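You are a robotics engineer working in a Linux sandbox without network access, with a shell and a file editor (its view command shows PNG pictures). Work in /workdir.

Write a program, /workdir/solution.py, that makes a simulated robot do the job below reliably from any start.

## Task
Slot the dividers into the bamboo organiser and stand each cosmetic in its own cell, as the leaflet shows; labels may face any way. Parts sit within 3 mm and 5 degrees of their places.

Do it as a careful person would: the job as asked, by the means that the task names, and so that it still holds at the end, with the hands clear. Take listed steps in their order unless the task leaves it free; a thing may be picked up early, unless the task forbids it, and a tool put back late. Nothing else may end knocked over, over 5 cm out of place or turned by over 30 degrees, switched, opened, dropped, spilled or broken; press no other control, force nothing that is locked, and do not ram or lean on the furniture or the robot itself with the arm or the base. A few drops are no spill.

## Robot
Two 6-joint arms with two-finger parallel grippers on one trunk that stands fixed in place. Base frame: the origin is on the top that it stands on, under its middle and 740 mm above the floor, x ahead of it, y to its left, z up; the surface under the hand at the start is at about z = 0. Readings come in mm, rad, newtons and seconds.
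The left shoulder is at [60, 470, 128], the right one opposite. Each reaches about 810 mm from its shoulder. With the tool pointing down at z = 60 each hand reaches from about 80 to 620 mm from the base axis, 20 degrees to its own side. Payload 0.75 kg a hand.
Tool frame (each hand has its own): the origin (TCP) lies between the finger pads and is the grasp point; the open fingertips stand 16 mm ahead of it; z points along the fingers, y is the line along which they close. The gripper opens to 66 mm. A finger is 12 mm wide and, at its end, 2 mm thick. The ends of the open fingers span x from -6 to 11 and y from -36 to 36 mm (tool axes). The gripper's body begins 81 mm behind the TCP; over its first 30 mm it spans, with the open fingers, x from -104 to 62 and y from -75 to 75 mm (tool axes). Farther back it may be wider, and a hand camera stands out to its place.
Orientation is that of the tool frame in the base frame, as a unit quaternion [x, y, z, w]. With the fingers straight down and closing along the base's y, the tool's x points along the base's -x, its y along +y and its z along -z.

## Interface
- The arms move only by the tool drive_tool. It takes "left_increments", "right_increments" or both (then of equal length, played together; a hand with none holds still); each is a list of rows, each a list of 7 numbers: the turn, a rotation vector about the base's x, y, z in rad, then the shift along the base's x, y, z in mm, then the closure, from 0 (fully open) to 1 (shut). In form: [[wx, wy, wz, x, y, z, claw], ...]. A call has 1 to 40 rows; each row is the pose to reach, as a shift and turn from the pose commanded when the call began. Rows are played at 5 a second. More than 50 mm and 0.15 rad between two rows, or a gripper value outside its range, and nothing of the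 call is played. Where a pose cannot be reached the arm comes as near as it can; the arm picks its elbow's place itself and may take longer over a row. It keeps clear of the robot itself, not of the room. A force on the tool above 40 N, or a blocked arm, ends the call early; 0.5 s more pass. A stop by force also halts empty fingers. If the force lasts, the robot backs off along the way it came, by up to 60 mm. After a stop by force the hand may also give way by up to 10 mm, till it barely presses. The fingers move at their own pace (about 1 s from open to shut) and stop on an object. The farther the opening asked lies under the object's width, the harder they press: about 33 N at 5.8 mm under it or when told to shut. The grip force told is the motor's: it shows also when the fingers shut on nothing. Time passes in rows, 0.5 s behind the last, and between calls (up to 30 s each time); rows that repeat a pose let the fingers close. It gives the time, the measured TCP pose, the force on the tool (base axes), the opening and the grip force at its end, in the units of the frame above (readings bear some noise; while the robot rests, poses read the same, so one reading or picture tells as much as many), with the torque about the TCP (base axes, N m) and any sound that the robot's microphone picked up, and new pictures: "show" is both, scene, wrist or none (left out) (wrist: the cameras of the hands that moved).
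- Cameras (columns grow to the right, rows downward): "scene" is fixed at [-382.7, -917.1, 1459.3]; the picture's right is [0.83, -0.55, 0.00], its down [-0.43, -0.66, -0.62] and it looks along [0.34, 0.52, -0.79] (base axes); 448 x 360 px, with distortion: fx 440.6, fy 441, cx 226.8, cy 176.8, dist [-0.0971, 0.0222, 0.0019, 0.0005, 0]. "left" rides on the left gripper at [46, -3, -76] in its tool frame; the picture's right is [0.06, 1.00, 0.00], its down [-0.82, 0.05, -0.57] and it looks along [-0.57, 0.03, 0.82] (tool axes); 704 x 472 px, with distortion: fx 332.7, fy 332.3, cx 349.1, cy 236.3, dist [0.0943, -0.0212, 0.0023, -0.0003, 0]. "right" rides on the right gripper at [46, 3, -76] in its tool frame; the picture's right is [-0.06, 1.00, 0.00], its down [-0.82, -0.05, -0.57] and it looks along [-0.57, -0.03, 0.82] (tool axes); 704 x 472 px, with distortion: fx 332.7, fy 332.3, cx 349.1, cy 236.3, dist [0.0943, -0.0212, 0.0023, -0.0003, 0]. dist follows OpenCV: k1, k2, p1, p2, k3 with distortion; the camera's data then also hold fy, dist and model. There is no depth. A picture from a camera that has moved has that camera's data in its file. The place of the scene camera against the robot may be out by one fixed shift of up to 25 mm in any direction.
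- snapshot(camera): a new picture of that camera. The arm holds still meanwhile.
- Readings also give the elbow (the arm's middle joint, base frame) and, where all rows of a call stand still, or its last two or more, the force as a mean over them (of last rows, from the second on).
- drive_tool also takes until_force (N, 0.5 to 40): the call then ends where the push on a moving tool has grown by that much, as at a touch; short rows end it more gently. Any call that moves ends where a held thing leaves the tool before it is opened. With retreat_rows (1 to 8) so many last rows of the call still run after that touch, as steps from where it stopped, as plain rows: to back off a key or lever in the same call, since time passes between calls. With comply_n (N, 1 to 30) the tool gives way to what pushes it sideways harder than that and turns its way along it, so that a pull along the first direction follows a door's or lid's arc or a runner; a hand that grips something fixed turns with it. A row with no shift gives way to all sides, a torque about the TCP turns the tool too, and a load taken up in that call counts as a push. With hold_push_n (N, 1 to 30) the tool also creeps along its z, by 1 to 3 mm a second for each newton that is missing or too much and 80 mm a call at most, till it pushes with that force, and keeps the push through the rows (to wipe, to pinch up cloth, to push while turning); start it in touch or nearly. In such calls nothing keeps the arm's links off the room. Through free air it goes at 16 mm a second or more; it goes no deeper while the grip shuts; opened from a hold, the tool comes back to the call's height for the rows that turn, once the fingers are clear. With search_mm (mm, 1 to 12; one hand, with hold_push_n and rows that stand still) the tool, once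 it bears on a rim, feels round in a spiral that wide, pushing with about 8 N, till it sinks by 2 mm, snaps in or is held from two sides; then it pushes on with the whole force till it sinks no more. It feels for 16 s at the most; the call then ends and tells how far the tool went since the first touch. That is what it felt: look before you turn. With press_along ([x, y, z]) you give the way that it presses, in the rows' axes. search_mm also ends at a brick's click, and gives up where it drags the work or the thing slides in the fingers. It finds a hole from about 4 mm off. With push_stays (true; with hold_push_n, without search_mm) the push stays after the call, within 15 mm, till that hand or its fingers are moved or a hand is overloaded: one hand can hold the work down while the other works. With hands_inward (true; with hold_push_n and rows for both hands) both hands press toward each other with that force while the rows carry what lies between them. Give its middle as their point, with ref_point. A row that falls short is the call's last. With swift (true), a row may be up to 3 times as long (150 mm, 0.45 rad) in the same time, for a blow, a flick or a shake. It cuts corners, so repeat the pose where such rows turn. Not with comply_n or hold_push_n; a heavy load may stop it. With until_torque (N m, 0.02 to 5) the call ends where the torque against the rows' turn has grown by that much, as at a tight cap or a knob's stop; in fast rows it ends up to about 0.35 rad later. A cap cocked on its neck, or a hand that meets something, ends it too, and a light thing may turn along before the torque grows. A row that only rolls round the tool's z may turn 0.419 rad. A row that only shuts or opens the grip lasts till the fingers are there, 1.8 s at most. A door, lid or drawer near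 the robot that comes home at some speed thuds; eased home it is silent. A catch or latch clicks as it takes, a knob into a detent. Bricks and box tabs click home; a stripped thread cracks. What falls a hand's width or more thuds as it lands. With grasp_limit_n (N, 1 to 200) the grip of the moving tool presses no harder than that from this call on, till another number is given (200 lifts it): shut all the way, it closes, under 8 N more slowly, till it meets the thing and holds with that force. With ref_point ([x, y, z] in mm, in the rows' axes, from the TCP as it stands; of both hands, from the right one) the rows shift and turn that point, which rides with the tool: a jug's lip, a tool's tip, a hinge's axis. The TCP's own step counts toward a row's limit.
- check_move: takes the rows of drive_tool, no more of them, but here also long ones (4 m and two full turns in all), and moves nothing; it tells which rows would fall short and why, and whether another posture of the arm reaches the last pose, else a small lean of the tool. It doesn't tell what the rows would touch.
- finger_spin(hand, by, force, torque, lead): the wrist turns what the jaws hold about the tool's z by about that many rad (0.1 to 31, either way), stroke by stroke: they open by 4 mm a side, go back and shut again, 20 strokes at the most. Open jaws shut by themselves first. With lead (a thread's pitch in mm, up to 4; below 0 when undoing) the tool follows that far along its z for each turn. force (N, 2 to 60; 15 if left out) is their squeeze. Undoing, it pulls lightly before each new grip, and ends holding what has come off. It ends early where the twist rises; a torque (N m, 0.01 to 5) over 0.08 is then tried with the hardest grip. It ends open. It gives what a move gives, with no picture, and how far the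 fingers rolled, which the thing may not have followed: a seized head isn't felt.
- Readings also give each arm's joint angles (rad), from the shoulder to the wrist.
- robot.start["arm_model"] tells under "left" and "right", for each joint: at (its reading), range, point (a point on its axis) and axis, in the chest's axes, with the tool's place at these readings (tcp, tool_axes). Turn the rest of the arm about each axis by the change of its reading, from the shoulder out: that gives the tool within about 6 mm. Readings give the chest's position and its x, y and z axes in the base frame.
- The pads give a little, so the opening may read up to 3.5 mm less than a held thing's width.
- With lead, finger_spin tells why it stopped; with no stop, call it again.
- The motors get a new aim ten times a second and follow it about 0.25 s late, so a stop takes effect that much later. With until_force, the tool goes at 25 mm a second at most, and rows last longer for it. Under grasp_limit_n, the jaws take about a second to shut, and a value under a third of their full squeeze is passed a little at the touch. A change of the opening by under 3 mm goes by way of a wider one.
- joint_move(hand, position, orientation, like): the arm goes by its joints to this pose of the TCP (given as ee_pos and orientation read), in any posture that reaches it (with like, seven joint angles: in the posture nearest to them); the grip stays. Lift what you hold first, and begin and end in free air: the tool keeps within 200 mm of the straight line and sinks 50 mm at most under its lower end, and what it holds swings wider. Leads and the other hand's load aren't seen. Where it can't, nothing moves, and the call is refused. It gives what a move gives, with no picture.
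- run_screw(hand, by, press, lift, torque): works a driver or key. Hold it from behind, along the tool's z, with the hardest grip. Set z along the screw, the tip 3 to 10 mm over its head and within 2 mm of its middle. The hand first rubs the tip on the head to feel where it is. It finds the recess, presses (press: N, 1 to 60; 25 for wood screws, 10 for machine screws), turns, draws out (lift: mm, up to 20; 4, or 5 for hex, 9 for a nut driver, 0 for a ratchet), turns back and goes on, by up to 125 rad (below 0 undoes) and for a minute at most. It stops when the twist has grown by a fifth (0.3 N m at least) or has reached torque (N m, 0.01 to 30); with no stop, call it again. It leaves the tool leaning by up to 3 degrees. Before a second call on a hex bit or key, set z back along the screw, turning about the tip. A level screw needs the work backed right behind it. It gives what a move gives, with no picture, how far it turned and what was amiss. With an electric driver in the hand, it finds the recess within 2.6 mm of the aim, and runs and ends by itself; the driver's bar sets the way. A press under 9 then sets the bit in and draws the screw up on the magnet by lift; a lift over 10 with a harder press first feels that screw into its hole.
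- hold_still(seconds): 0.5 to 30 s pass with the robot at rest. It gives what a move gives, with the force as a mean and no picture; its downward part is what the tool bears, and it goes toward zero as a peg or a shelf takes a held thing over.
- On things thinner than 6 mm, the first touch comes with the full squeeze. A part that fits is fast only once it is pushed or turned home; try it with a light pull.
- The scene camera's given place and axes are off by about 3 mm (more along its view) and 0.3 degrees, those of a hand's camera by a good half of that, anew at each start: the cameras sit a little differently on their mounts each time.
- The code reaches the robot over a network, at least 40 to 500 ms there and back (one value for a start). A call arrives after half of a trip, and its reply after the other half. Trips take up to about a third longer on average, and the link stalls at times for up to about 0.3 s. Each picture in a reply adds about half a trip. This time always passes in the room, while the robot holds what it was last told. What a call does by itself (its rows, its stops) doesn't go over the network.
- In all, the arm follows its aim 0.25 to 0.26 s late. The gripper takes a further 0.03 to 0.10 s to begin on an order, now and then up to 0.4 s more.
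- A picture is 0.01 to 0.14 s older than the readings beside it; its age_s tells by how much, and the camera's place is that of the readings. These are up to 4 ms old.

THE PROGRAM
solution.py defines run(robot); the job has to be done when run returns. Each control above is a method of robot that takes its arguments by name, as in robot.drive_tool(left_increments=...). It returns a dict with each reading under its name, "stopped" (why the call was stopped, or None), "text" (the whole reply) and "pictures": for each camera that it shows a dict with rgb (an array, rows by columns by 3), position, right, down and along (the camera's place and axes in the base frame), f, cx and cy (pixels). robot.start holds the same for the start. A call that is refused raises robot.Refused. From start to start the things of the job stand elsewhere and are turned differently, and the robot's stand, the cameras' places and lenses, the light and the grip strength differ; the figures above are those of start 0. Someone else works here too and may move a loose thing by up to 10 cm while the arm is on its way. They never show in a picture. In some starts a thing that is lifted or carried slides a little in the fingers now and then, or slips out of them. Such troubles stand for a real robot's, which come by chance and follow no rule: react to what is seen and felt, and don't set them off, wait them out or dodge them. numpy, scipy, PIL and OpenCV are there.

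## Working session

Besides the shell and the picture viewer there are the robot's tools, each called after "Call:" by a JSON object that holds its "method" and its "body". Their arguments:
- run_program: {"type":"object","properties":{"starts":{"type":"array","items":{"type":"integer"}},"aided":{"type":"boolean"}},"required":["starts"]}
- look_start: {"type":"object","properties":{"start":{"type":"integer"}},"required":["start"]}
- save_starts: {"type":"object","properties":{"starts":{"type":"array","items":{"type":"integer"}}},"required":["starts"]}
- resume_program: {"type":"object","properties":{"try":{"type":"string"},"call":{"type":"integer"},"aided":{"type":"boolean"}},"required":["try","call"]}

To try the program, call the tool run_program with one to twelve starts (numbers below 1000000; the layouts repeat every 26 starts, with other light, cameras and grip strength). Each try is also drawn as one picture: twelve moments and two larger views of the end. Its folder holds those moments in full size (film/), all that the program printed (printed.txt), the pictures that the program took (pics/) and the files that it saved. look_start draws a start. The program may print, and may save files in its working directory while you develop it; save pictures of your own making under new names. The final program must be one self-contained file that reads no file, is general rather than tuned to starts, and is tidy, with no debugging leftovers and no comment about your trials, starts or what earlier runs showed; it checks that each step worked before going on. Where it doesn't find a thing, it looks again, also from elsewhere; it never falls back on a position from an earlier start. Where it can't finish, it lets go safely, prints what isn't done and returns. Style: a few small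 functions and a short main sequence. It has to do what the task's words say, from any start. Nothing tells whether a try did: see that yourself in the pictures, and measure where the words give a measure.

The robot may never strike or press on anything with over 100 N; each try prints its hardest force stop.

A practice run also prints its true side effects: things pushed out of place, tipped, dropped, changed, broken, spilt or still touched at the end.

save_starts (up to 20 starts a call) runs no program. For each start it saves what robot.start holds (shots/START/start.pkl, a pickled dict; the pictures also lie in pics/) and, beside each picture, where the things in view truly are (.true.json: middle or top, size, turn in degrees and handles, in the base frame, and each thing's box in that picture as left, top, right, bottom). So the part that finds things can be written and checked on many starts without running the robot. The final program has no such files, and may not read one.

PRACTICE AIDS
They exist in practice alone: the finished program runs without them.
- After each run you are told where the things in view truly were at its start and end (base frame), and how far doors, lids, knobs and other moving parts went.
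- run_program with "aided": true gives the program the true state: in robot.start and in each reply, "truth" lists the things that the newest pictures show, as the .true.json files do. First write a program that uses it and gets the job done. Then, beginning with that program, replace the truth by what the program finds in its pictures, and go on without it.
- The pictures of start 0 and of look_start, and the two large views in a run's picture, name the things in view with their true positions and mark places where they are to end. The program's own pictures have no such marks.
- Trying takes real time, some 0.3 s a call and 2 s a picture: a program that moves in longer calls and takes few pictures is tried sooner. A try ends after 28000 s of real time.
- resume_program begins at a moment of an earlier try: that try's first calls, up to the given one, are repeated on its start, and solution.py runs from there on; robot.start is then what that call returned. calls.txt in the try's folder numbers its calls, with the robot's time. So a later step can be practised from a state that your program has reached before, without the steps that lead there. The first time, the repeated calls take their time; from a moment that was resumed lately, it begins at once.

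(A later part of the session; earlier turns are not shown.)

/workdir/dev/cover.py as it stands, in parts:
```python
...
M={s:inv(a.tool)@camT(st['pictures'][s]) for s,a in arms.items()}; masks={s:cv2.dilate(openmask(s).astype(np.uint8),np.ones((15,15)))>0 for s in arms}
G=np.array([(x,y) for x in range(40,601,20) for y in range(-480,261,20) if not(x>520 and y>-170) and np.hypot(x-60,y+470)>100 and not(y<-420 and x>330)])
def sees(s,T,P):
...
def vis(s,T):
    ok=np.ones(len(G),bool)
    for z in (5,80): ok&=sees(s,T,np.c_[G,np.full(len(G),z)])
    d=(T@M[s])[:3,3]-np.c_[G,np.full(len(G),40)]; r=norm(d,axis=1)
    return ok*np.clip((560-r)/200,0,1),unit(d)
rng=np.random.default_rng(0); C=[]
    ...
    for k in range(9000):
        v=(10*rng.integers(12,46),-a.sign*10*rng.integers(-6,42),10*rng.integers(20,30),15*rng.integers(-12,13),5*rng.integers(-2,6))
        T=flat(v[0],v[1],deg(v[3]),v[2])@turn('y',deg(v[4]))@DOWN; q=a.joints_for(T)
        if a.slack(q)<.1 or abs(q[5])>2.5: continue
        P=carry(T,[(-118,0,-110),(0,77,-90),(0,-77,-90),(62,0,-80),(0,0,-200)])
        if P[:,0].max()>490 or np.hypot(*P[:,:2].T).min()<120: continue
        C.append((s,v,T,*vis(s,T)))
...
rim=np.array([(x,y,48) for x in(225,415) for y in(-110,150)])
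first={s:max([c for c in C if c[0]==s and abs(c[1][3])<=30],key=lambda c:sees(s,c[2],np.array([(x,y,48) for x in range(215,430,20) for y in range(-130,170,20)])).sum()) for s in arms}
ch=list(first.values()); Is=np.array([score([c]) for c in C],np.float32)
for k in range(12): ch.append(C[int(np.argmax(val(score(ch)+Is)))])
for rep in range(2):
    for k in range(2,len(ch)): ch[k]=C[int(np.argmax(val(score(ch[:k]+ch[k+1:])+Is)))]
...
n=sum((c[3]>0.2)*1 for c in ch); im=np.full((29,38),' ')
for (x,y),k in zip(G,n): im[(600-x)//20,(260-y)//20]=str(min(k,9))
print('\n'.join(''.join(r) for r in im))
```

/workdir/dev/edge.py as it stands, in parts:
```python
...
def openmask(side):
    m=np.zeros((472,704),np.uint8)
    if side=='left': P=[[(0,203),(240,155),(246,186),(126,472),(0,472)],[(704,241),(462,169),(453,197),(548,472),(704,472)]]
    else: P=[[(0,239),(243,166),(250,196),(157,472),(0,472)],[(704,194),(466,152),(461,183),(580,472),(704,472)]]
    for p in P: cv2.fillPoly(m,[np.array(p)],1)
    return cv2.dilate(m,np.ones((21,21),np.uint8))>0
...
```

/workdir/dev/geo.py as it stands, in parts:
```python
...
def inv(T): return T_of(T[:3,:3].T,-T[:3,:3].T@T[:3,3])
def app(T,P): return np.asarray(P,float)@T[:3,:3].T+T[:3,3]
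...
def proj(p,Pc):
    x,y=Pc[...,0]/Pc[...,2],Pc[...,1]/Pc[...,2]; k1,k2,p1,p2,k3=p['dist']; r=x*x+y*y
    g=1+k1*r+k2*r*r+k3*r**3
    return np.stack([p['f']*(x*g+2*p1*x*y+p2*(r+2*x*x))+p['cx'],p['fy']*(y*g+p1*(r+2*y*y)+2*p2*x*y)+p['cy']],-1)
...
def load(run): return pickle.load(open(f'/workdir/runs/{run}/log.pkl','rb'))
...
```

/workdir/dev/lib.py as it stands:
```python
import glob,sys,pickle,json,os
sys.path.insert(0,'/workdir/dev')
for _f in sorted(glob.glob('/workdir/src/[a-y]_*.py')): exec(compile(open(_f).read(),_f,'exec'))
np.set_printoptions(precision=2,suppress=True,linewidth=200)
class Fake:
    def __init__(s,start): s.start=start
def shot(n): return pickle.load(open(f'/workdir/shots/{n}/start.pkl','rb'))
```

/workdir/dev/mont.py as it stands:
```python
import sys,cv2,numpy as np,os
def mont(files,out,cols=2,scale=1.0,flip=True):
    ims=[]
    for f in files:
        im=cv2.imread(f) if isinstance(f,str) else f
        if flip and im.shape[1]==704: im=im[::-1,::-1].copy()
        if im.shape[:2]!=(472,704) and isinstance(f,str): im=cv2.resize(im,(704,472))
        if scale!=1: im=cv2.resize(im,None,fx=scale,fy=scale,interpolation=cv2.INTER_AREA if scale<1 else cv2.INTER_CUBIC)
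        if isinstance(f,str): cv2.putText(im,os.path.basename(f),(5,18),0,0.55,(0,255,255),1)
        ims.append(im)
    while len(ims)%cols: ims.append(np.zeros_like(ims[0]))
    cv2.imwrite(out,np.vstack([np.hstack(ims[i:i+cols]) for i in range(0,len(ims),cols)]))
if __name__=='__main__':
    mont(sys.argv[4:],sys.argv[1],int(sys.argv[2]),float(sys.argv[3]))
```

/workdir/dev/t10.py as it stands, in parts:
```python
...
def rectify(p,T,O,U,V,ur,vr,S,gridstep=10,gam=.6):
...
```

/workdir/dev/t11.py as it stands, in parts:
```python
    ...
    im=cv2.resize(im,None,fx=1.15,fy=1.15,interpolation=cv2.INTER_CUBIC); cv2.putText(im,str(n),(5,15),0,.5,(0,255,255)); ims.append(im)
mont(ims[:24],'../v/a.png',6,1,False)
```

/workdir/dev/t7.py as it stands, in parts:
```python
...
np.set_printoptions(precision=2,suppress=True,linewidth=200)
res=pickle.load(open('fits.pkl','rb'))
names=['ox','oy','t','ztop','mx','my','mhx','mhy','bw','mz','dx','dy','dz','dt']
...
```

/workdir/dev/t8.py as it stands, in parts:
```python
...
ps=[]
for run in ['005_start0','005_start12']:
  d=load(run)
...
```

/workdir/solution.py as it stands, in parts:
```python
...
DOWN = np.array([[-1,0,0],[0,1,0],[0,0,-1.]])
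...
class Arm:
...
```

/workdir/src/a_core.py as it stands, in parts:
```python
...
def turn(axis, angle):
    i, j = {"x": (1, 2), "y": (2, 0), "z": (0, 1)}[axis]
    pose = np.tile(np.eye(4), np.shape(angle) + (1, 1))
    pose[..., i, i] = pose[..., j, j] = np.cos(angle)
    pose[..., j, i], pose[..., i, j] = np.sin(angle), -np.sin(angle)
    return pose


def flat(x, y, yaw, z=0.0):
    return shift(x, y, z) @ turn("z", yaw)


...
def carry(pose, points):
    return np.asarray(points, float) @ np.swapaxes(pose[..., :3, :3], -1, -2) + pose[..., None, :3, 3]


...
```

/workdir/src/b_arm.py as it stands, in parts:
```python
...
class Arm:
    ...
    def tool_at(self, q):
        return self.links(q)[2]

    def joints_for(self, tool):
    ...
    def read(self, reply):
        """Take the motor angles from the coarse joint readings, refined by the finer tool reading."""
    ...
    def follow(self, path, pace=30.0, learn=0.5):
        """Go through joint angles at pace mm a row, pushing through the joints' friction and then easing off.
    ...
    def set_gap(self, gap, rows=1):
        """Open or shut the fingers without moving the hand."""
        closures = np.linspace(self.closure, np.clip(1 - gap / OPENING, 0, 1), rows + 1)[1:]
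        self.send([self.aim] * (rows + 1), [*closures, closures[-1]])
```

View /workdir/v/a.png

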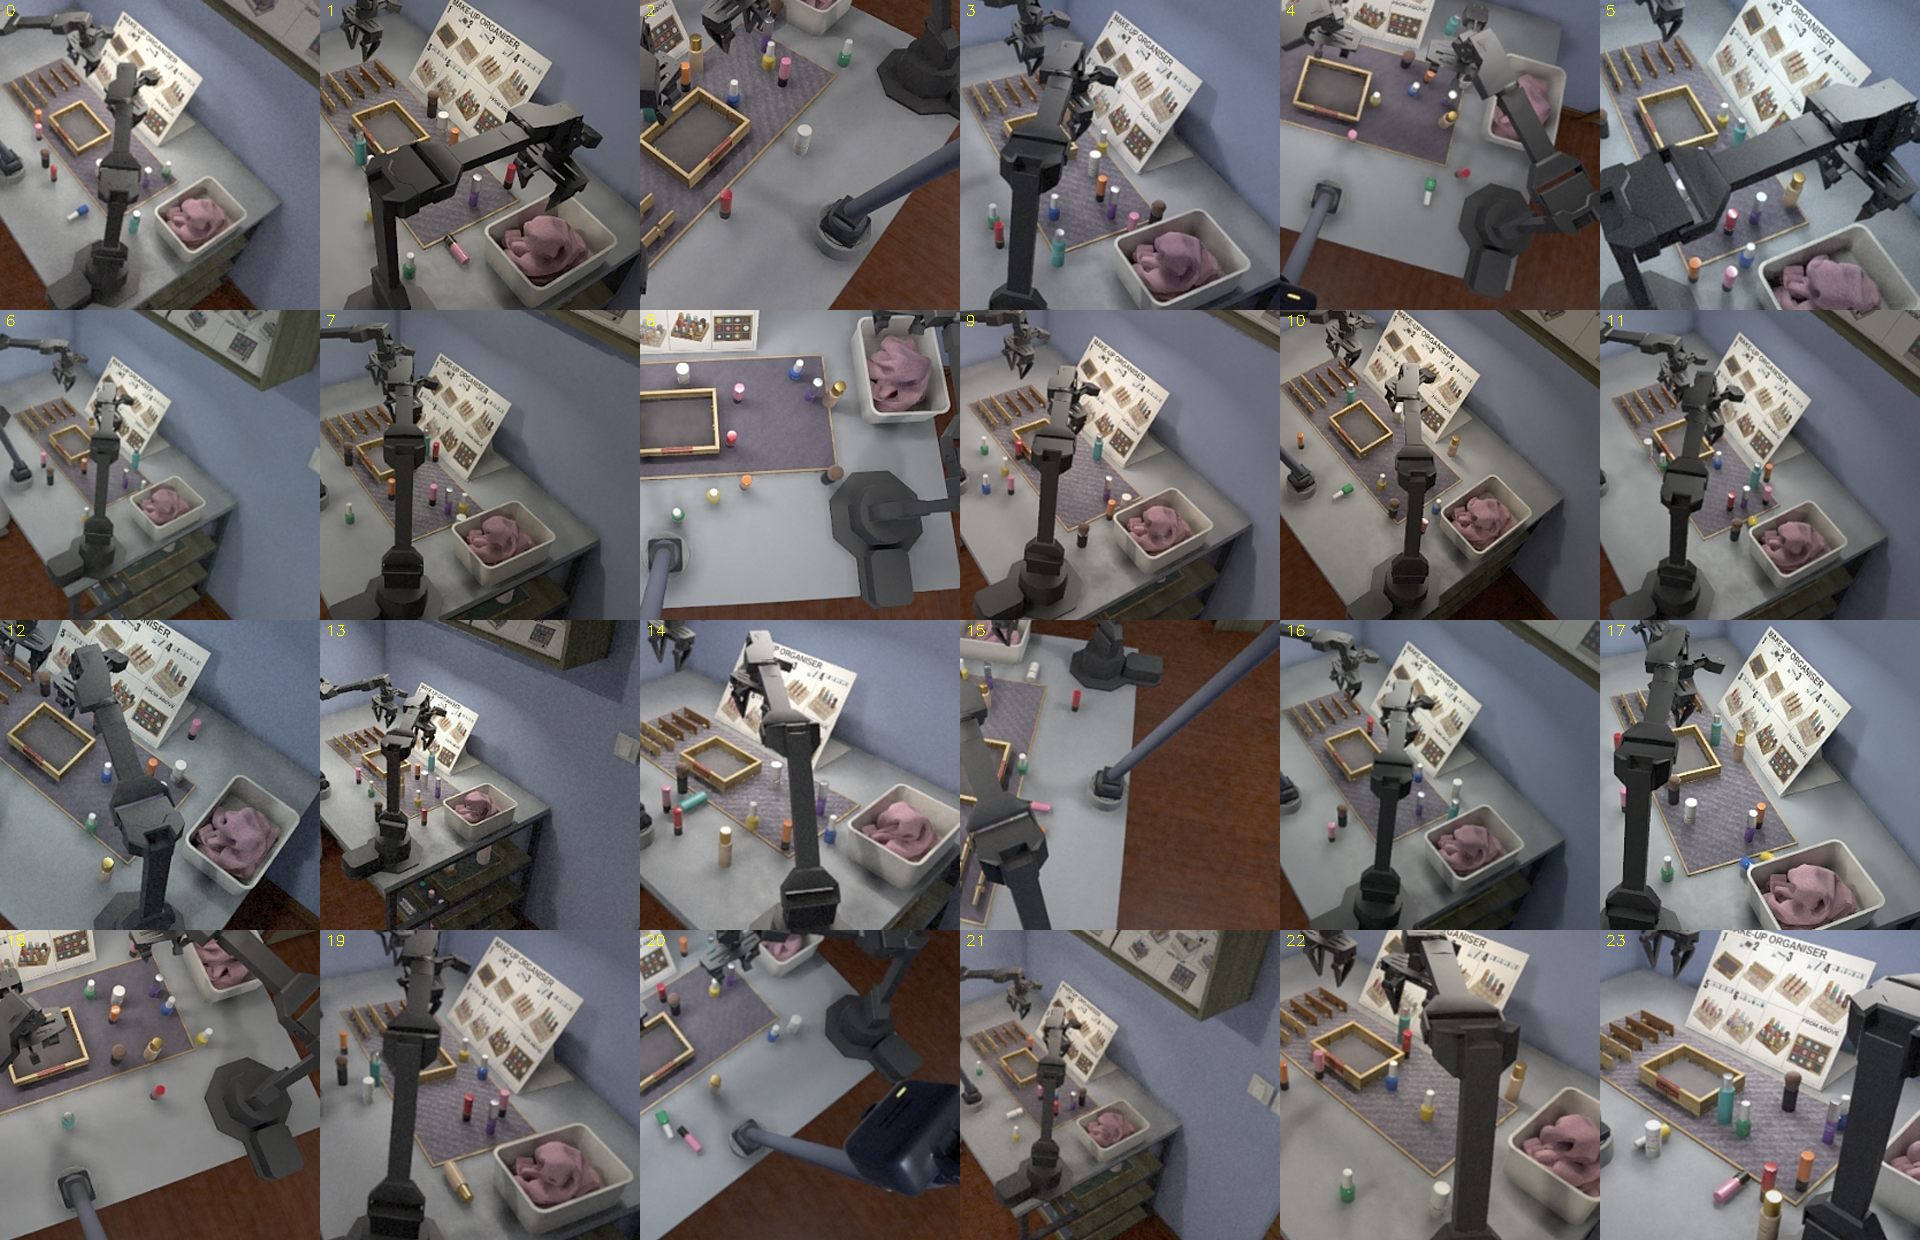

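```bash
cd /workdir/dev; cat > t12.py <<'E'
from edge import *
from mont import mont
res=pickle.load(open('fits.pkl','rb'))
D=[e for e in res if e['run']=='005_start0']
ims=[]
for i,e in enumerate(D):
    im=np.uint8(255*(e['p']['rgb'][::-1,::-1,::-1]/255)**.8).copy(); cv2.putText(im,'%d %.2f'%(i,e['good']),(5,30),0,1,(0,255,255),2); ims.append(im)
mont(ims,'../v/a.png',6,.45,False)
E
python t12.py
```

```text
(no output)
```

View /workdir/v/a.png

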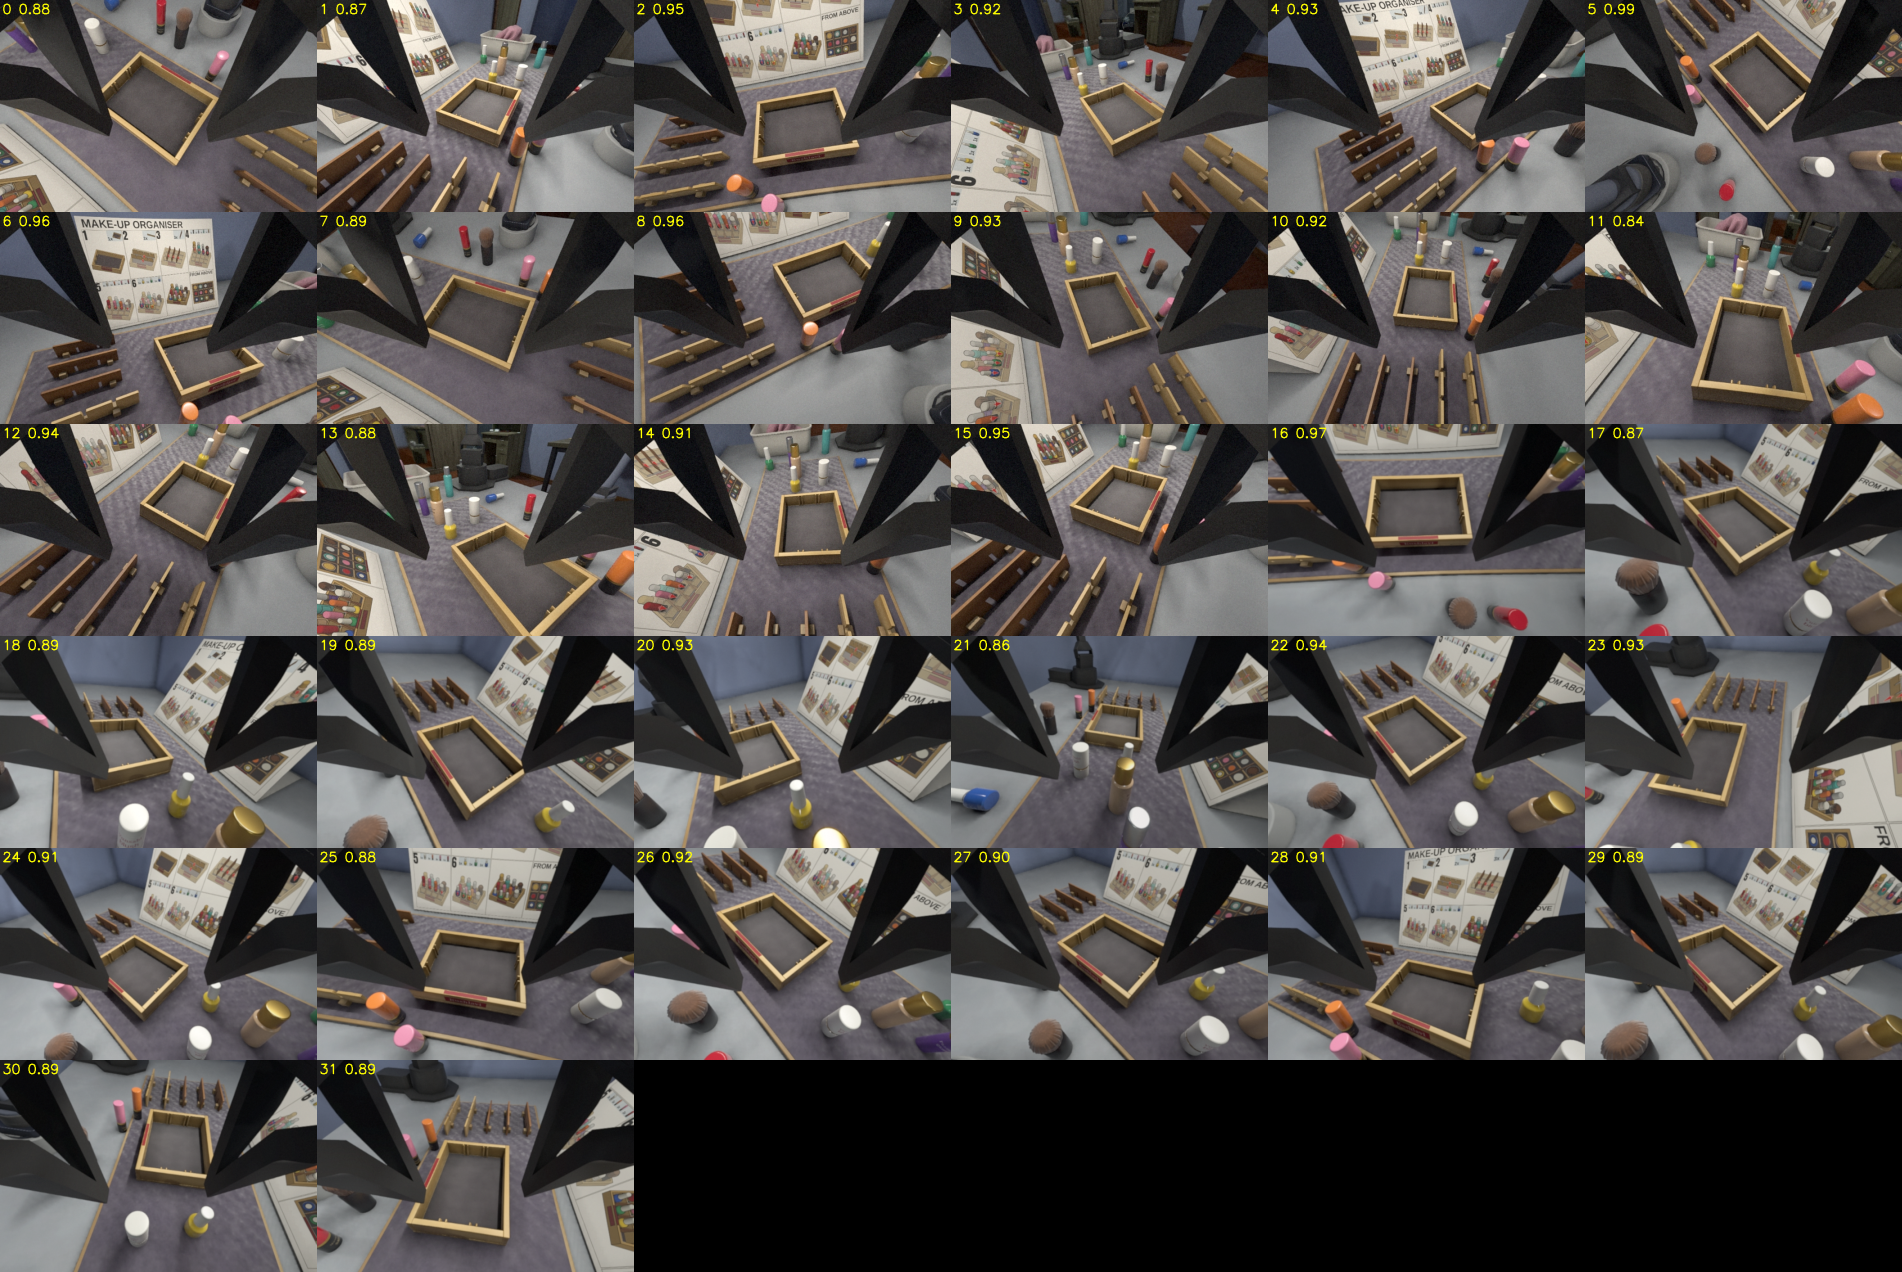

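```bash
cd /workdir/dev; cat > t12.py <<'E'
from edge import *
from mont import mont
from t10 import rectify
res=pickle.load(open('fits.pkl','rb'))
for run in ('005_start0','005_start12'):
  D=[e for e in res if e['run']==run and e['good']>.8]
  def samp(e,P):
    c=app(inv(e['T']),P); uv=proj(e['p'],c); ok=(c[...,2]>10)&(uv>0).all(-1)&(uv[...,0]<703)&(uv[...,1]<471)&(np.hypot(c[...,0],c[...,1])<1.4*c[...,2])
    uv[~ok]=0; ok&=~e['m'][uv[...,1].astype(int),uv[...,0].astype(int)]
    return map_coordinates(e['g'],[uv[...,1],uv[...,0]],order=1),ok
  for e in D:
    g=np.log(e['p']['rgb'].mean(2)+5).astype(np.float32); e['g']=cv2.GaussianBlur(g,(0,0),2)-cv2.GaussianBlur(g,(0,0),10); e['m']=openmask(e['side'])
  def score(v):
    x0,a,yaw=v; u,w=np.meshgrid(np.arange(-80,130,4),np.arange(20,240,4))
    P=np.stack([x0+w*np.sin(a)+u*yaw,u,w*np.cos(a)],-1); S=0;N=0;Q=0
    for e in D: s,ok=samp(e,P); S=S+s*ok; Q=Q+s*s*ok; N=N+ok
    return -((S*S-Q)/np.maximum(N*(N-1),1)).mean()
  best=min((score((x,a,0)),x,a) for x in range(470,580,8) for a in np.radians(range(5,45,5)))
  from scipy.optimize import minimize
  v=minimize(lambda z:score(z*[100,1,1]),[best[1]/100,best[2],0.001],method='Nelder-Mead').x*[100,1,1]; print(run,v[0],np.degrees(v[1:]))
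  if run=='005_start0':
    ims=[rectify(D[i]['p'],D[i]['T'],(v[0],0,0),(0,-1,0),(np.sin(v[1]),0,np.cos(v[1])),(-260,220),(-30,380),1.4,20) for i in (6,4,2)]
    ims+=[rectify(D[i]['p'],D[i]['T'],(0,0,0),(0,-1,0),(1,0,0),(-260,220),(330,740),1.4,20) for i in (21,9,23)]
    mont(ims,'../v/a.png',3,1,False)
E
python t12.py
```

```text
005_start0 482.1624193821206 [29.73765308  0.05960836]
005_start12 476.70597069841705 [29.9390664   0.05839279]
```

View /workdir/v/a.png

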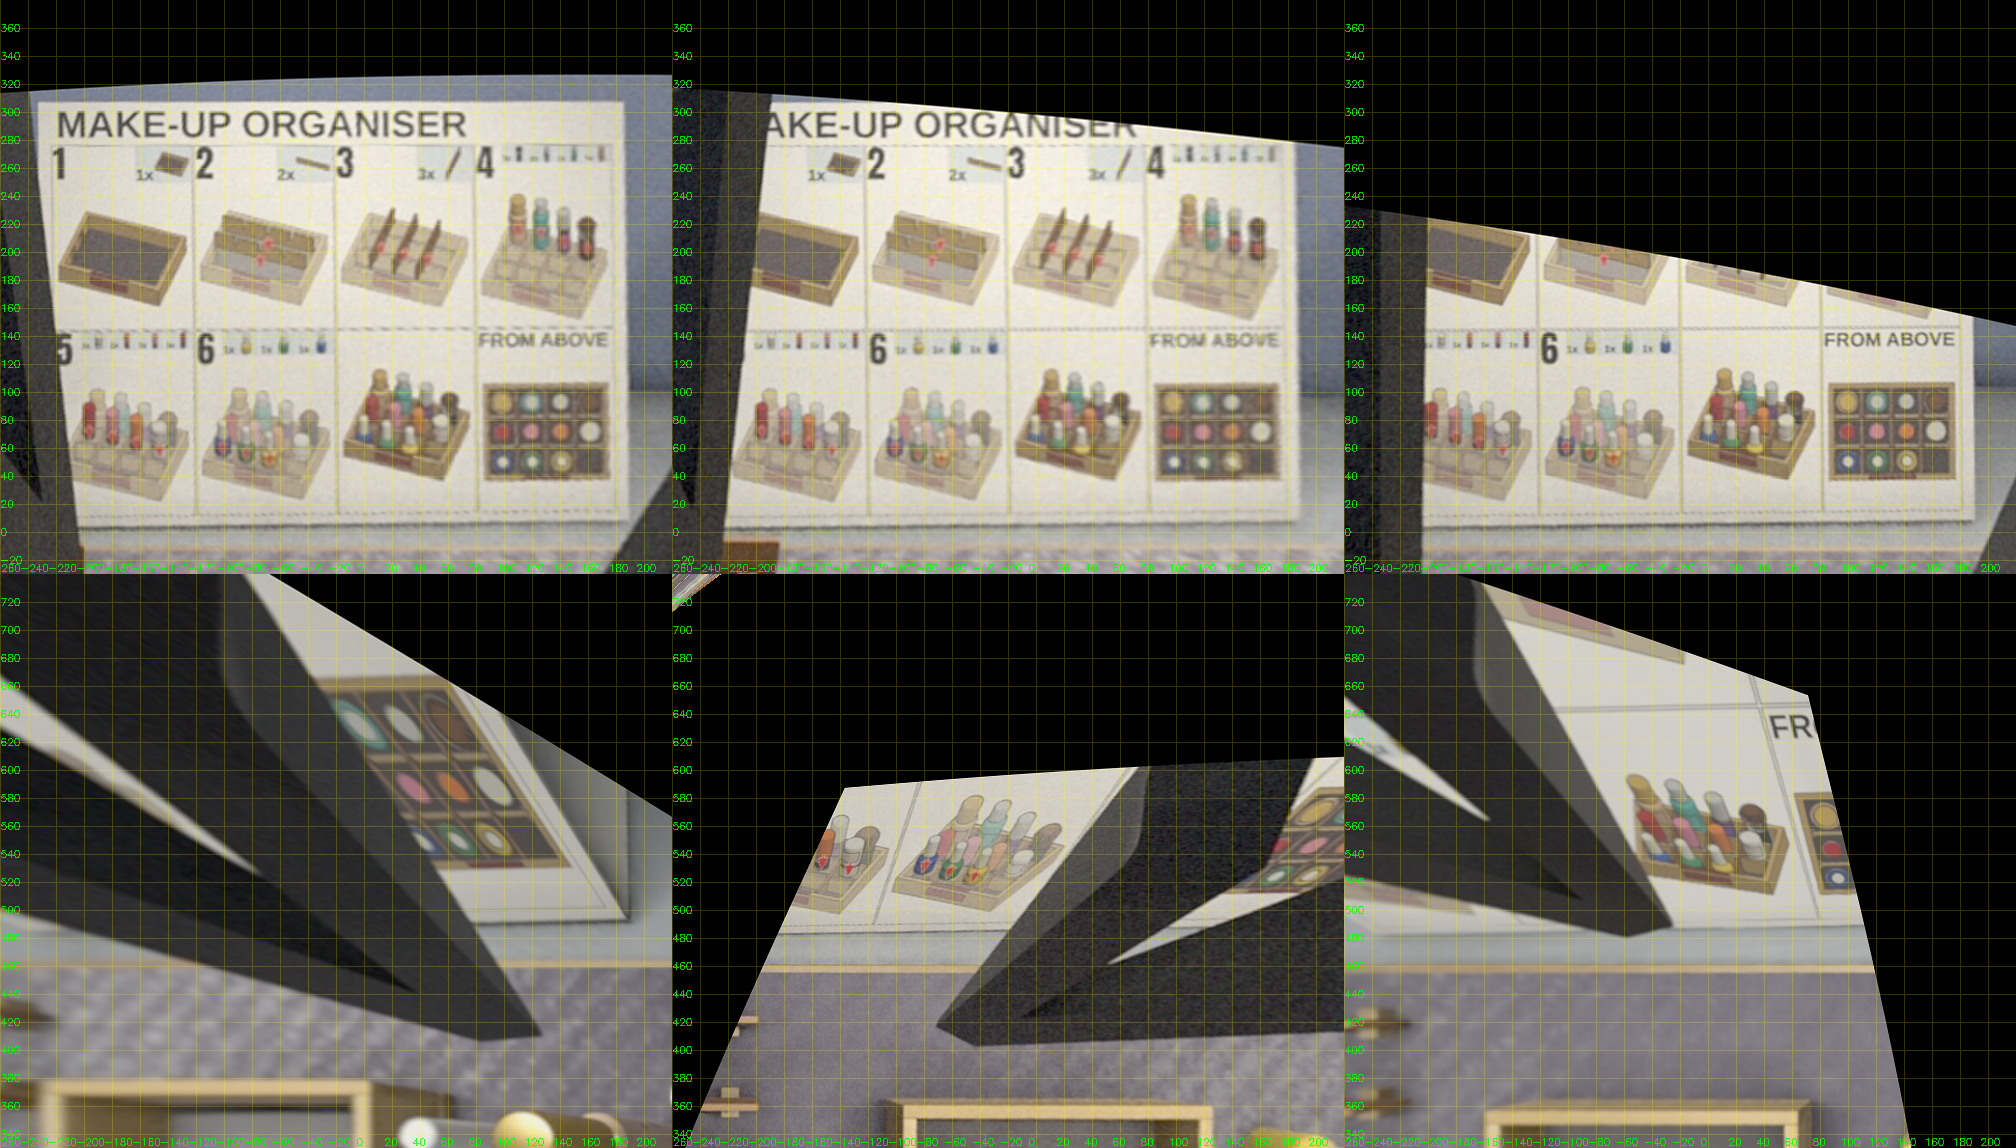

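```bash
cd /workdir/dev; python - <<'E'
import re
s=open('cover.py').read()
s=s.replace("for x in range(40,601,20) for y in range(-480,261,20) if not(x>520 and y>-170) and np.hypot(x-60,y+470)>100 and not(y<-420 and x>330)]","for x in range(20,621,20) for y in range(-500,341,20) if not(x>540 and y>-140) and np.hypot(x-60,y+470)>110 and np.hypot(x,y)>60 and not(y<-420 and x>330)]")
s=s.replace("10*rng.integers(12,46)","10*rng.integers(10,54)").replace("10*rng.integers(20,30)","10*rng.integers(22,30)")
s=s.replace("(0,0,-200)])","(0,0,-200),(0,35,16),(0,-35,16)])").replace("P[:,0].max()>490","((P[:,0]-475)*.866-P[:,2]*.5>-70).any() or P[:,0].max()>590")
s=s.replace("for k in range(12)","for k in range(14)").replace("(29,38)","(31,43)").replace("(600-x)//20,(260-y)//20","(620-x)//20,(340-y)//20").replace("for rep in range(2)","for rep in range(3)")
s=s.replace("    return ok*np.clip","    C=(T@M[s])[:3,3]; P=np.c_[G,np.full(len(G),40)]\n    for t in np.linspace(.05,.8,16):\n        Q=P+(C-P)*t; ok&=~(((Q[:,0]-490)*.866>Q[:,2]*.5)&(Q[:,2]<260)&(Q[:,1]>-220)&(Q[:,1]<250)&(P[:,0]<490)|((Q[:,0]-540)*.866>Q[:,2]*.5)&(Q[:,2]<260)&(Q[:,1]>-160)&(Q[:,1]<250))\n    return ok*np.clip")
s=s.replace("np.array([(x,y,48) for x in range(215,430,20) for y in range(-130,170,20)])","np.array([(x,y,48) for x in range(205,440,20) for y in range(-140,180,20)])")
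open('cover.py','w').write(s)
E
time python cover.py
```

```text
8597
left (130, 140, 260, -30, 10) [1.29 0.01 1.46 0.12 1.79 0.79]
right (130, -170, 240, 30, 10) [ 1.27 -0.09  1.64  0.12  1.71  0.75]
left (470, 300, 220, -105, 0) [ 0.39  0.3   1.2   0.    1.64 -1.44]
right (460, -410, 230, 75, 0) [ 0.15  0.15  1.37  0.    1.62 -1.16]
right (140, -150, 220, 90, 5) [ 1.34 -0.04  1.65 -0.02  1.62 -0.23]
left (150, 90, 230, -105, 0) [ 1.34  0.11  1.43  0.    1.6  -0.49]
left (430, 80, 280, 180, 25) [ 0.94  0.52  0.7  -0.35  1.65 -2.28]
left (140, 350, 250, -30, 5) [ 0.93 -0.66  2.07  0.04  1.81  0.42]
left (420, 280, 260, -165, 10) [ 0.55  0.08  1.37 -0.13  1.57 -2.34]
right (440, -110, 280, -90, 15) [0.68 0.61 0.5  0.21 1.86 2.33]
right (150, -340, 270, 45, 10) [ 0.93 -0.54  1.94  0.03  1.91  0.15]
right (350, -400, 230, 150, 5) [ 0.28 -0.24  1.83 -0.06  1.49 -2.34]
right (100, -210, 220, -30, 0) [ 1.42 -0.32  1.93 -0.    1.53  1.94]
right (430, -340, 280, 120, 10) [ 0.43  0.11  1.27 -0.18  1.74 -1.7 ]
left (110, 200, 230, 0, 5) [ 1.33 -0.27  1.85  0.08  1.58  1.33]
right (390, -70, 230, -45, 5) [0.85 0.69 0.51 0.09 1.93 1.67]
                        013333322111112    
                        012333332211222    
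                        122233333332223    
                        332223344432223    
011221111111223322344453332233444444233    
133332113344333332344453344334344444333    
134445554455555443344555554445444444433    
245555555555556644444665565445565554432    
355554444465555654456556666457766555432    
454444444566655565777776666777766554443    
444444433455554566777887677677665555544    
444334443455556456778877766445554445554    
344333443555666555788766654344444445554    
344333334566665566887776444344444345554    
344333343766666666867766644244444344554    
3443334456766655577766666652334445444444433
3443334456686555577765666554333445444444433
2543334456664655667775565554444444354444343
2353334556555466657775445555555433432454332
3344334555555546557675444556554444432243311
3334435545545554356566555666544454442332211
3334444455545555433477767667544554443322110
3333445555555555533466777667445554442221100
233334444434444334222666766655555443221    
3233344444344554432233666655445553222      
333334444445554433222345665444453222       
333334554445554332222334455444333222       
333334445556544443223344445433444222       
22333444435333223 44332344324444333        
111113332222332     3322334334443222       
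000001121122222     2211234333342222       
real	1m29.067s
user	1m18.849s
sys	0m6.936s
```

```bash
cd /workdir; cat > dev/wrap.py <<'E'


# ---------------------------------------------------------------- development log
import pickle as _pickle, time as _time, traceback as _traceback
_run = run


def _packed(reply):
    out = dict(reply)
    out["pictures"] = {k: {**p, "rgb": cv2.imencode(".png", p["rgb"])[1]} for k, p in (reply.get("pictures") or {}).items()}
    return out


class _Logged:
    def __init__(self, robot):
        self._robot, self.start, self.Refused, self.calls = robot, robot.start, robot.Refused, []

    def __getattr__(self, name):
        def call(**args):
            reply = getattr(self._robot, name)(**args)
            self.calls.append((name, args, _packed(reply)))
            return reply
        return call


_NOTES = []


def note(*words):
    _NOTES.append("[%d] " % len(_LOG.calls) + " ".join(np.array2string(w, precision=2, suppress_small=True, max_line_width=250) if isinstance(w, np.ndarray) else "%.2f" % w if isinstance(w, float) else str(w) for w in words))


def run(robot):
    global _LOG
    _LOG = _Logged(robot)
    began = _time.process_time(), _time.time()
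    try:
        _run(_LOG)
    except Exception:
        _NOTES.append(_traceback.format_exc())
        print(_traceback.format_exc()[-900:])
    finally:
        print("calls %d pics %d cpu %.0f real %.0f" % (len(_LOG.calls), sum(len(c[2]["pictures"]) for c in _LOG.calls), _time.process_time() - began[0], _time.time() - began[1]))
        _pickle.dump(dict(start=_packed(robot.start), calls=_LOG.calls), open("log.pkl", "wb"))
        open("notes.txt", "w").write("\n".join(_NOTES) + "\n")
E
cat > dev/build.py <<'E'
"""build.py [main file] [--final]: concatenate the modules into solution.py"""
import sys,glob,re
args=[a for a in sys.argv[1:] if a[0]!='-']
files=sorted(glob.glob('/workdir/src/[a-y]_*.py'))+[args[0] if args else '/workdir/src/z_main.py']
text='\n\n\n'.join(open(f).read().strip('\n') for f in files)+'\n'
if '--final' in sys.argv: text=re.sub(r'(?m)^ *note\(.*\n','',text)
else: text+=open('/workdir/dev/wrap.py').read()
compile(text,'solution.py','exec'); open('/workdir/solution.py','w').write(text); print(len(text.splitlines()),'lines')
E
cat >> dev/lib.py <<'E'
def unpack(r):
    r=dict(r); r['pictures']={k:{**p,'rgb':cv2.imdecode(p['rgb'],1)} for k,p in r['pictures'].items()}; return r
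def log(run):
    return pickle.load(open(f'/workdir/runs/{run}/log.pkl','rb'))
def note(*w):
    if os.environ.get('V'): print(*[np.round(x,2) if isinstance(x,(float,np.ndarray)) else x for x in w])
class End(Exception): pass
class Replay:
    class Refused(Exception): pass
    def __init__(s,run):
        d=log(run); s.start=unpack(d['start']); s.calls=d['calls']; s.n=0
    def __getattr__(s,name):
        def call(**k):
            if s.n>=len(s.calls): raise End
            nm,a,r=s.calls[s.n]; s.n+=1
            assert nm==name,(s.n,nm,name)
            return unpack(r)
        return call
E
cat > dev/m_survey.py <<'E'
SURVEY = {
    "left": [(130, 140, 260, -30, 10), (110, 200, 230, 0, 5), (150, 90, 230, -105, 0), (140, 350, 250, -30, 5),
             (470, 300, 220, -105, 0), (420, 280, 260, -165, 10), (430, 80, 280, 180, 25)],
    "right": [(130, -170, 240, 30, 10), (140, -150, 220, 90, 5), (100, -210, 220, -30, 0), (440, -110, 280, -90, 15),
              (390, -70, 230, -45, 5), (150, -340, 270, 45, 10), (460, -410, 230, 75, 0), (430, -340, 280, 120, 10), (350, -400, 230, 150, 5)]}


def stance(x, y, z, yaw, tilt):
    return flat(x, y, deg(yaw), z) @ turn("y", deg(tilt)) @ DOWN


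def run(robot):
    left, right = arms = [Arm(robot, side) for side in ("left", "right")]
    def park(arm):
        arm.follow([arm.joints_for(stance(280, -450 * arm.sign, 280, 0, 0))], 45, 0)
    park(right)
    for arm in arms:
        for k, view in enumerate(SURVEY[arm.side]):
            note(arm.side, k, arm.follow([arm.joints_for(stance(*view))], 45, 0) * LEVER)
            robot.snapshot(camera=arm.side)
        if FINGERS:
            arm.follow([arm.joints_for(stance(430, -40 * arm.sign, 240, 0, 5))], 45, 0)
            for gap in (66, 50, 35, 22, 12, 4):
                arm.set_gap(gap, 3)
                robot.snapshot(camera=arm.side)
            arm.set_gap(66)
        park(arm)
FINGERS = True
E
python dev/build.py dev/m_survey.py; cd dev; cat > t13.py <<'E'
from lib import *
exec(open('m_survey.py').read())
for n in (0,1,5,13):
  st=shot(n)
  for s in SURVEY:
    a=Arm(Fake(st),s); park=a.joints_for(stance(280,-450*a.sign,280,0,0)); Q=[a.q if s=='left' else park]+[a.joints_for(stance(*v)) for v in SURVEY[s]]+[park]
    if s=='right': Q=[a.q]+Q
    out=[]
    for q0,q1 in zip(Q,Q[1:]):
        P=carry(a.tool_at(np.linspace(q0,q1,30)),[(-118,0,-110),(0,77,-90),(0,-77,-90),(62,0,-80),(0,0,-200),(0,35,16),(0,-35,16)]).reshape(-1,3)
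        out.append('%d/%d/%d'%(P[:,2].min(),-((P[:,0]-475)*.866-P[:,2]*.5).max(),np.hypot(*P[:,:2].T).min()))
    print(s,*out)
print(np.array([[shot(n)[s+'_ee_pos'] for s in SURVEY] for n in range(26)]).reshape(26,6).astype(int).T)
E
python t13.py
```

```text
265 lines
left 234/189/123 214/369/123 213/359/120 213/354/121 204/77/295 204/77/379 244/150/287 264/150/287
right 264/245/306 224/250/141 204/361/134 204/361/132 204/132/157 214/132/352 214/160/265 214/90/294 214/90/425 214/143/410 214/199/406
left 208/194/123 214/369/123 213/359/120 213/354/121 204/77/295 204/77/379 244/150/287 264/150/287
right 203/129/466 224/250/141 204/361/134 204/361/132 204/132/157 214/132/352 214/160/265 214/90/294 214/90/425 214/143/410 214/199/406
left 244/246/123 214/369/123 213/359/120 213/354/121 204/77/295 204/77/379 244/150/287 264/150/287
right 240/146/466 224/250/141 204/361/134 204/361/132 204/132/157 214/132/352 214/160/265 214/90/294 214/90/425 214/143/410 214/199/406
left 207/171/123 214/369/123 213/359/120 213/354/121 204/77/295 204/77/379 244/150/287 264/150/287
right 240/195/369 224/250/141 204/361/134 204/361/132 204/132/157 214/132/352 214/160/265 214/90/294 214/90/425 214/143/410 214/199/406
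[[ 343  323  298  329  340  285  344  321  321  322  301  342  328  349  286  346  310  308  287  335  324  320  321  327  329  353]
 [  82  140  190  126   91   40  236  147  147  145  185   85  131   43  209   64  168  173    9  249  138  150  146  133  125  222]
 [ 250  225  251  247  225  262  226  268  257  267  273  225  225  224  303  224  226  275  224  262  225  274  225  246  225  226]
 [ 282  395  337  325  358  395  331  274  395  316  343  290  264  340  347  317  333  275  403  284  311  334  337  394  342  273]
 [-212 -471  -98 -134 -213 -468 -118  -85 -469 -155  -77 -201 -115 -243  -50 -272 -112  -83 -321  -43 -165 -109  -98 -468 -239  -90]
 [ 309  219  224  225  226  256  225  265  252  225  225  301  282  256  224  254  225  270  226  257  249  225  225  238  226  278]]
```

Call:
{"method": "run_program", "body": {"starts": [0,17]}}

```text
start 0: the program ran to its end; ended at 8 s after 6 calls; force stops 0; side effects: none; picture: runs/007_start0/film.png
truly, at the start (base frame, mm): long divider middle [203.0, 263.0, 26.0], turned -90.0 degrees; long divider middle [257.0, 263.0, 26.0], turned -90.0 degrees; short divider middle [311.0, 263.0, 26.0], turned -90.0 degrees; short divider middle [365.0, 263.0, 26.0], turned -90.0 degrees; short divider middle [419.0, 263.0, 26.0], turned -90.0 degrees; primer bottle middle [329.0, -229.0, 58.0], turned 86.0 degrees; face mist middle [216.0, -402.0, 54.0], turned 23.0 degrees; lip gloss middle [347.0, -297.0, 57.0], turned -90.0 degrees; kabuki brush middle [116.0, -39.0, 46.0], turned -19.0 degrees; red lipstick middle [108.0, -104.0, 38.0], turned 119.0 degrees; pink lipstick middle [157.0, 74.0, 38.0], turned 67.0 degrees; orange lipstick middle [188.0, 123.0, 46.0], turned -39.0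 degrees; blush stick middle [247.0, -174.0, 43.0], turned -34.0 degrees; blue nail varnish middle [97.0, -261.0, 14.0], turned -93.0 degrees; green nail varnish middle [432.0, -302.0, 45.0], turned 120.0 degrees; yellow nail varnish middle [333.0, -151.0, 45.0], turned 14.0 degrees
truly, at the end (base frame, mm): long divider middle [203.0, 263.0, 26.0], turned -90.0 degrees; long divider middle [257.0, 263.0, 26.0], turned -90.0 degrees; short divider middle [311.0, 263.0, 26.0], turned -90.0 degrees; short divider middle [365.0, 263.0, 26.0], turned -90.0 degrees; short divider middle [419.0, 263.0, 26.0], turned -90.0 degrees; primer bottle middle [329.0, -229.0, 58.0], turned 86.0 degrees; face mist middle [216.0, -402.0, 54.0], turned 23.0 degrees; lip gloss middle [347.0, -297.0, 57.0], turned -90.0 degrees; kabuki brush middle [116.0, -39.0, 46.0], turned -19.0 degrees; red lipstick middle [108.0, -104.0, 38.0], turned 119.0 degrees; pink lipstick middle [157.0, 74.0, 38.0], turned 67.0 degrees; orange lipstick middle [188.0, 123.0, 46.0], turned -39.0 degrees; blush stick middle [247.0, -174.0, 43.0], turned -34.0 degrees; yellow nail varnish middle [333.0, -151.0, 45.0], turned 14.0 degrees; pink t-shirt middle [384.0, -506.0, 41.0], its own corners (two of the hem, then the upper outer ends) [[465.0, -510.0, 6.0], [379.0, -529.0, 6.0], [364.0, -424.0, 15.0], [442.0, -565.0, 10.0]], the middle of its top edge [289.0, -453.0, 6.0], 16% lying open; small washing tub middle [390.0, -502.0, 45.0], turned 90.0 degrees
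Traceback (most recent call last):
  File "solution.py", line 258, in run
    _run(_LOG)
    ~~~~^^^^^^
  File "solution.py", line 211, in run
    note(arm.side, k, arm.follow([arm.joints_for(stance(*view))], 45, 0) * LEVER)
                      ~~~~~~~~~~^^^^^^^^^^^^^^^^^^^^^^^^^^^^^^^^^^^^^^^^
  File "solution.py", line 165, in follow
    self.send(aims, [self.closure] * len(aims))
    ~~~~~~~~~^^^^^^^^^^^^^^^^^^^^^^^^^^^^^^^^^^
  File "solution.py", line 144, in send
    reply = self.robot.drive_tool(**{self.side + "_increments": rows}, **options)
  File "solution.py", line 240, in call
    reply = getattr(self._robot, name)(**args)
Refused: row 1 steps farther than a row can; nothing moved

calls 5 pics 2 cpu 0 real 10

start 17: the program ran to its end; ended at 16 s after 8 calls; force stops 0; side effects: none; picture: runs/007_start17/film.png
truly, at the start (base frame, mm): long divider middle [253.0, 263.0, 26.0], turned -90.0 degrees; long divider middle [307.0, 263.0, 26.0], turned -90.0 degrees; short divider middle [361.0, 263.0, 26.0], turned -90.0 degrees; short divider middle [415.0, 263.0, 26.0], turned -90.0 degrees; short divider middle [469.0, 263.0, 26.0], turned -90.0 degrees; primer bottle middle [491.0, -29.0, 58.0], turned -105.0 degrees; face mist middle [456.0, 55.0, 62.0], turned -4.0 degrees; lip gloss middle [397.0, -297.0, 57.0], turned -90.0 degrees; kabuki brush middle [265.0, -122.0, 54.0], turned -70.0 degrees; red lipstick middle [178.0, 104.0, 38.0], turned -74.0 degrees; pink lipstick middle [141.0, -106.0, 38.0], turned 21.0 degrees; orange lipstick middle [436.0, -267.0, 46.0], turned 160.0 degrees; blush stick middle [283.0, -197.0, 43.0], turned 88.0 degrees; blue nail varnish middle [359.0, -389.0, 31.0], turned 18.0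 degrees; green nail varnish middle [176.0, -333.0, 37.0], turned 157.0 degrees; yellow nail varnish middle [412.0, -389.0, 34.0], turned -12.0 degrees
truly, at the end (base frame, mm): long divider middle [253.0, 263.0, 26.0], turned -90.0 degrees; long divider middle [307.0, 263.0, 26.0], turned -90.0 degrees; short divider middle [361.0, 263.0, 26.0], turned -90.0 degrees; short divider middle [415.0, 263.0, 26.0], turned -90.0 degrees; short divider middle [469.0, 263.0, 26.0], turned -90.0 degrees; face mist middle [456.0, 55.0, 62.0], turned -4.0 degrees; lip gloss middle [397.0, -297.0, 57.0], turned -90.0 degrees; kabuki brush middle [265.0, -122.0, 54.0], turned -70.0 degrees; red lipstick middle [178.0, 104.0, 38.0], turned -74.0 degrees; pink lipstick middle [141.0, -106.0, 38.0], turned 21.0 degrees; orange lipstick middle [436.0, -267.0, 46.0], turned 160.0 degrees; blush stick middle [283.0, -197.0, 43.0], turned 88.0 degrees; blue nail varnish middle [359.0, -389.0, 31.0], turned 18.0 degrees; green nail varnish middle [176.0, -333.0, 37.0], turned 157.0 degrees; yellow nail varnish middle [412.0, -389.0, 34.0], turned -12.0 degrees; pink t-shirt middle [434.0, -511.0, 41.0], its own corners (two of the hem, then the upper outer ends) [[515.0, -513.0, 6.0], [430.0, -534.0, 6.0], [411.0, -429.0, 15.0], [493.0, -569.0, 10.0]], the middle of its top edge [338.0, -459.0, 6.0], 16% lying open
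Traceback (most recent call last):
  File "solution.py", line 258, in run
    _run(_LOG)
    ~~~~^^^^^^
  File "solution.py", line 211, in run
    note(arm.side, k, arm.follow([arm.joints_for(stance(*view))], 45, 0) * LEVER)
                      ~~~~~~~~~~^^^^^^^^^^^^^^^^^^^^^^^^^^^^^^^^^^^^^^^^
  File "solution.py", line 165, in follow
    self.send(aims, [self.closure] * len(aims))
    ~~~~~~~~~^^^^^^^^^^^^^^^^^^^^^^^^^^^^^^^^^^
  File "solution.py", line 149, in send
    raise Trouble(f"the {self.side} arm stopped short ({reply['stopped'] or 'out of reach'})")
<run_path>.Trouble: the left arm stopped short (stopped in row 13 (left hand): the arm was blocked (upper arm on something outside); the commanded pose is now the measured one)

calls 8 pics 3 cpu 0 real 19
```

```bash
cd /workdir; ls runs; cat runs/*_start17/notes.txt
```

```text
002_start1
004_start0
005_start0
005_start12
006_start12
007_start0
007_start17
[2] left 0 [-0.78 -0.69 -0.99  0.61  0.23  0.29]
[4] left 1 [-0.71  0.1   0.38 -0.15 -1.16  0.96]
[6] left 2 [ 0.72 -0.11  0.11  1.69 -0.93 -3.34]
Traceback (most recent call last):
  File "solution.py", line 258, in run
    _run(_LOG)
    ~~~~^^^^^^
  File "solution.py", line 211, in run
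    note(arm.side, k, arm.follow([arm.joints_for(stance(*view))], 45, 0) * LEVER)
                      ~~~~~~~~~~^^^^^^^^^^^^^^^^^^^^^^^^^^^^^^^^^^^^^^^^
  File "solution.py", line 165, in follow
    self.send(aims, [self.closure] * len(aims))
    ~~~~~~~~~^^^^^^^^^^^^^^^^^^^^^^^^^^^^^^^^^^
  File "solution.py", line 149, in send
    raise Trouble(f"the {self.side} arm stopped short ({reply['stopped'] or 'out of reach'})")
<run_path>.Trouble: the left arm stopped short (stopped in row 13 (left hand): the arm was blocked (upper arm on something outside); the commanded pose is now the measured one)
```

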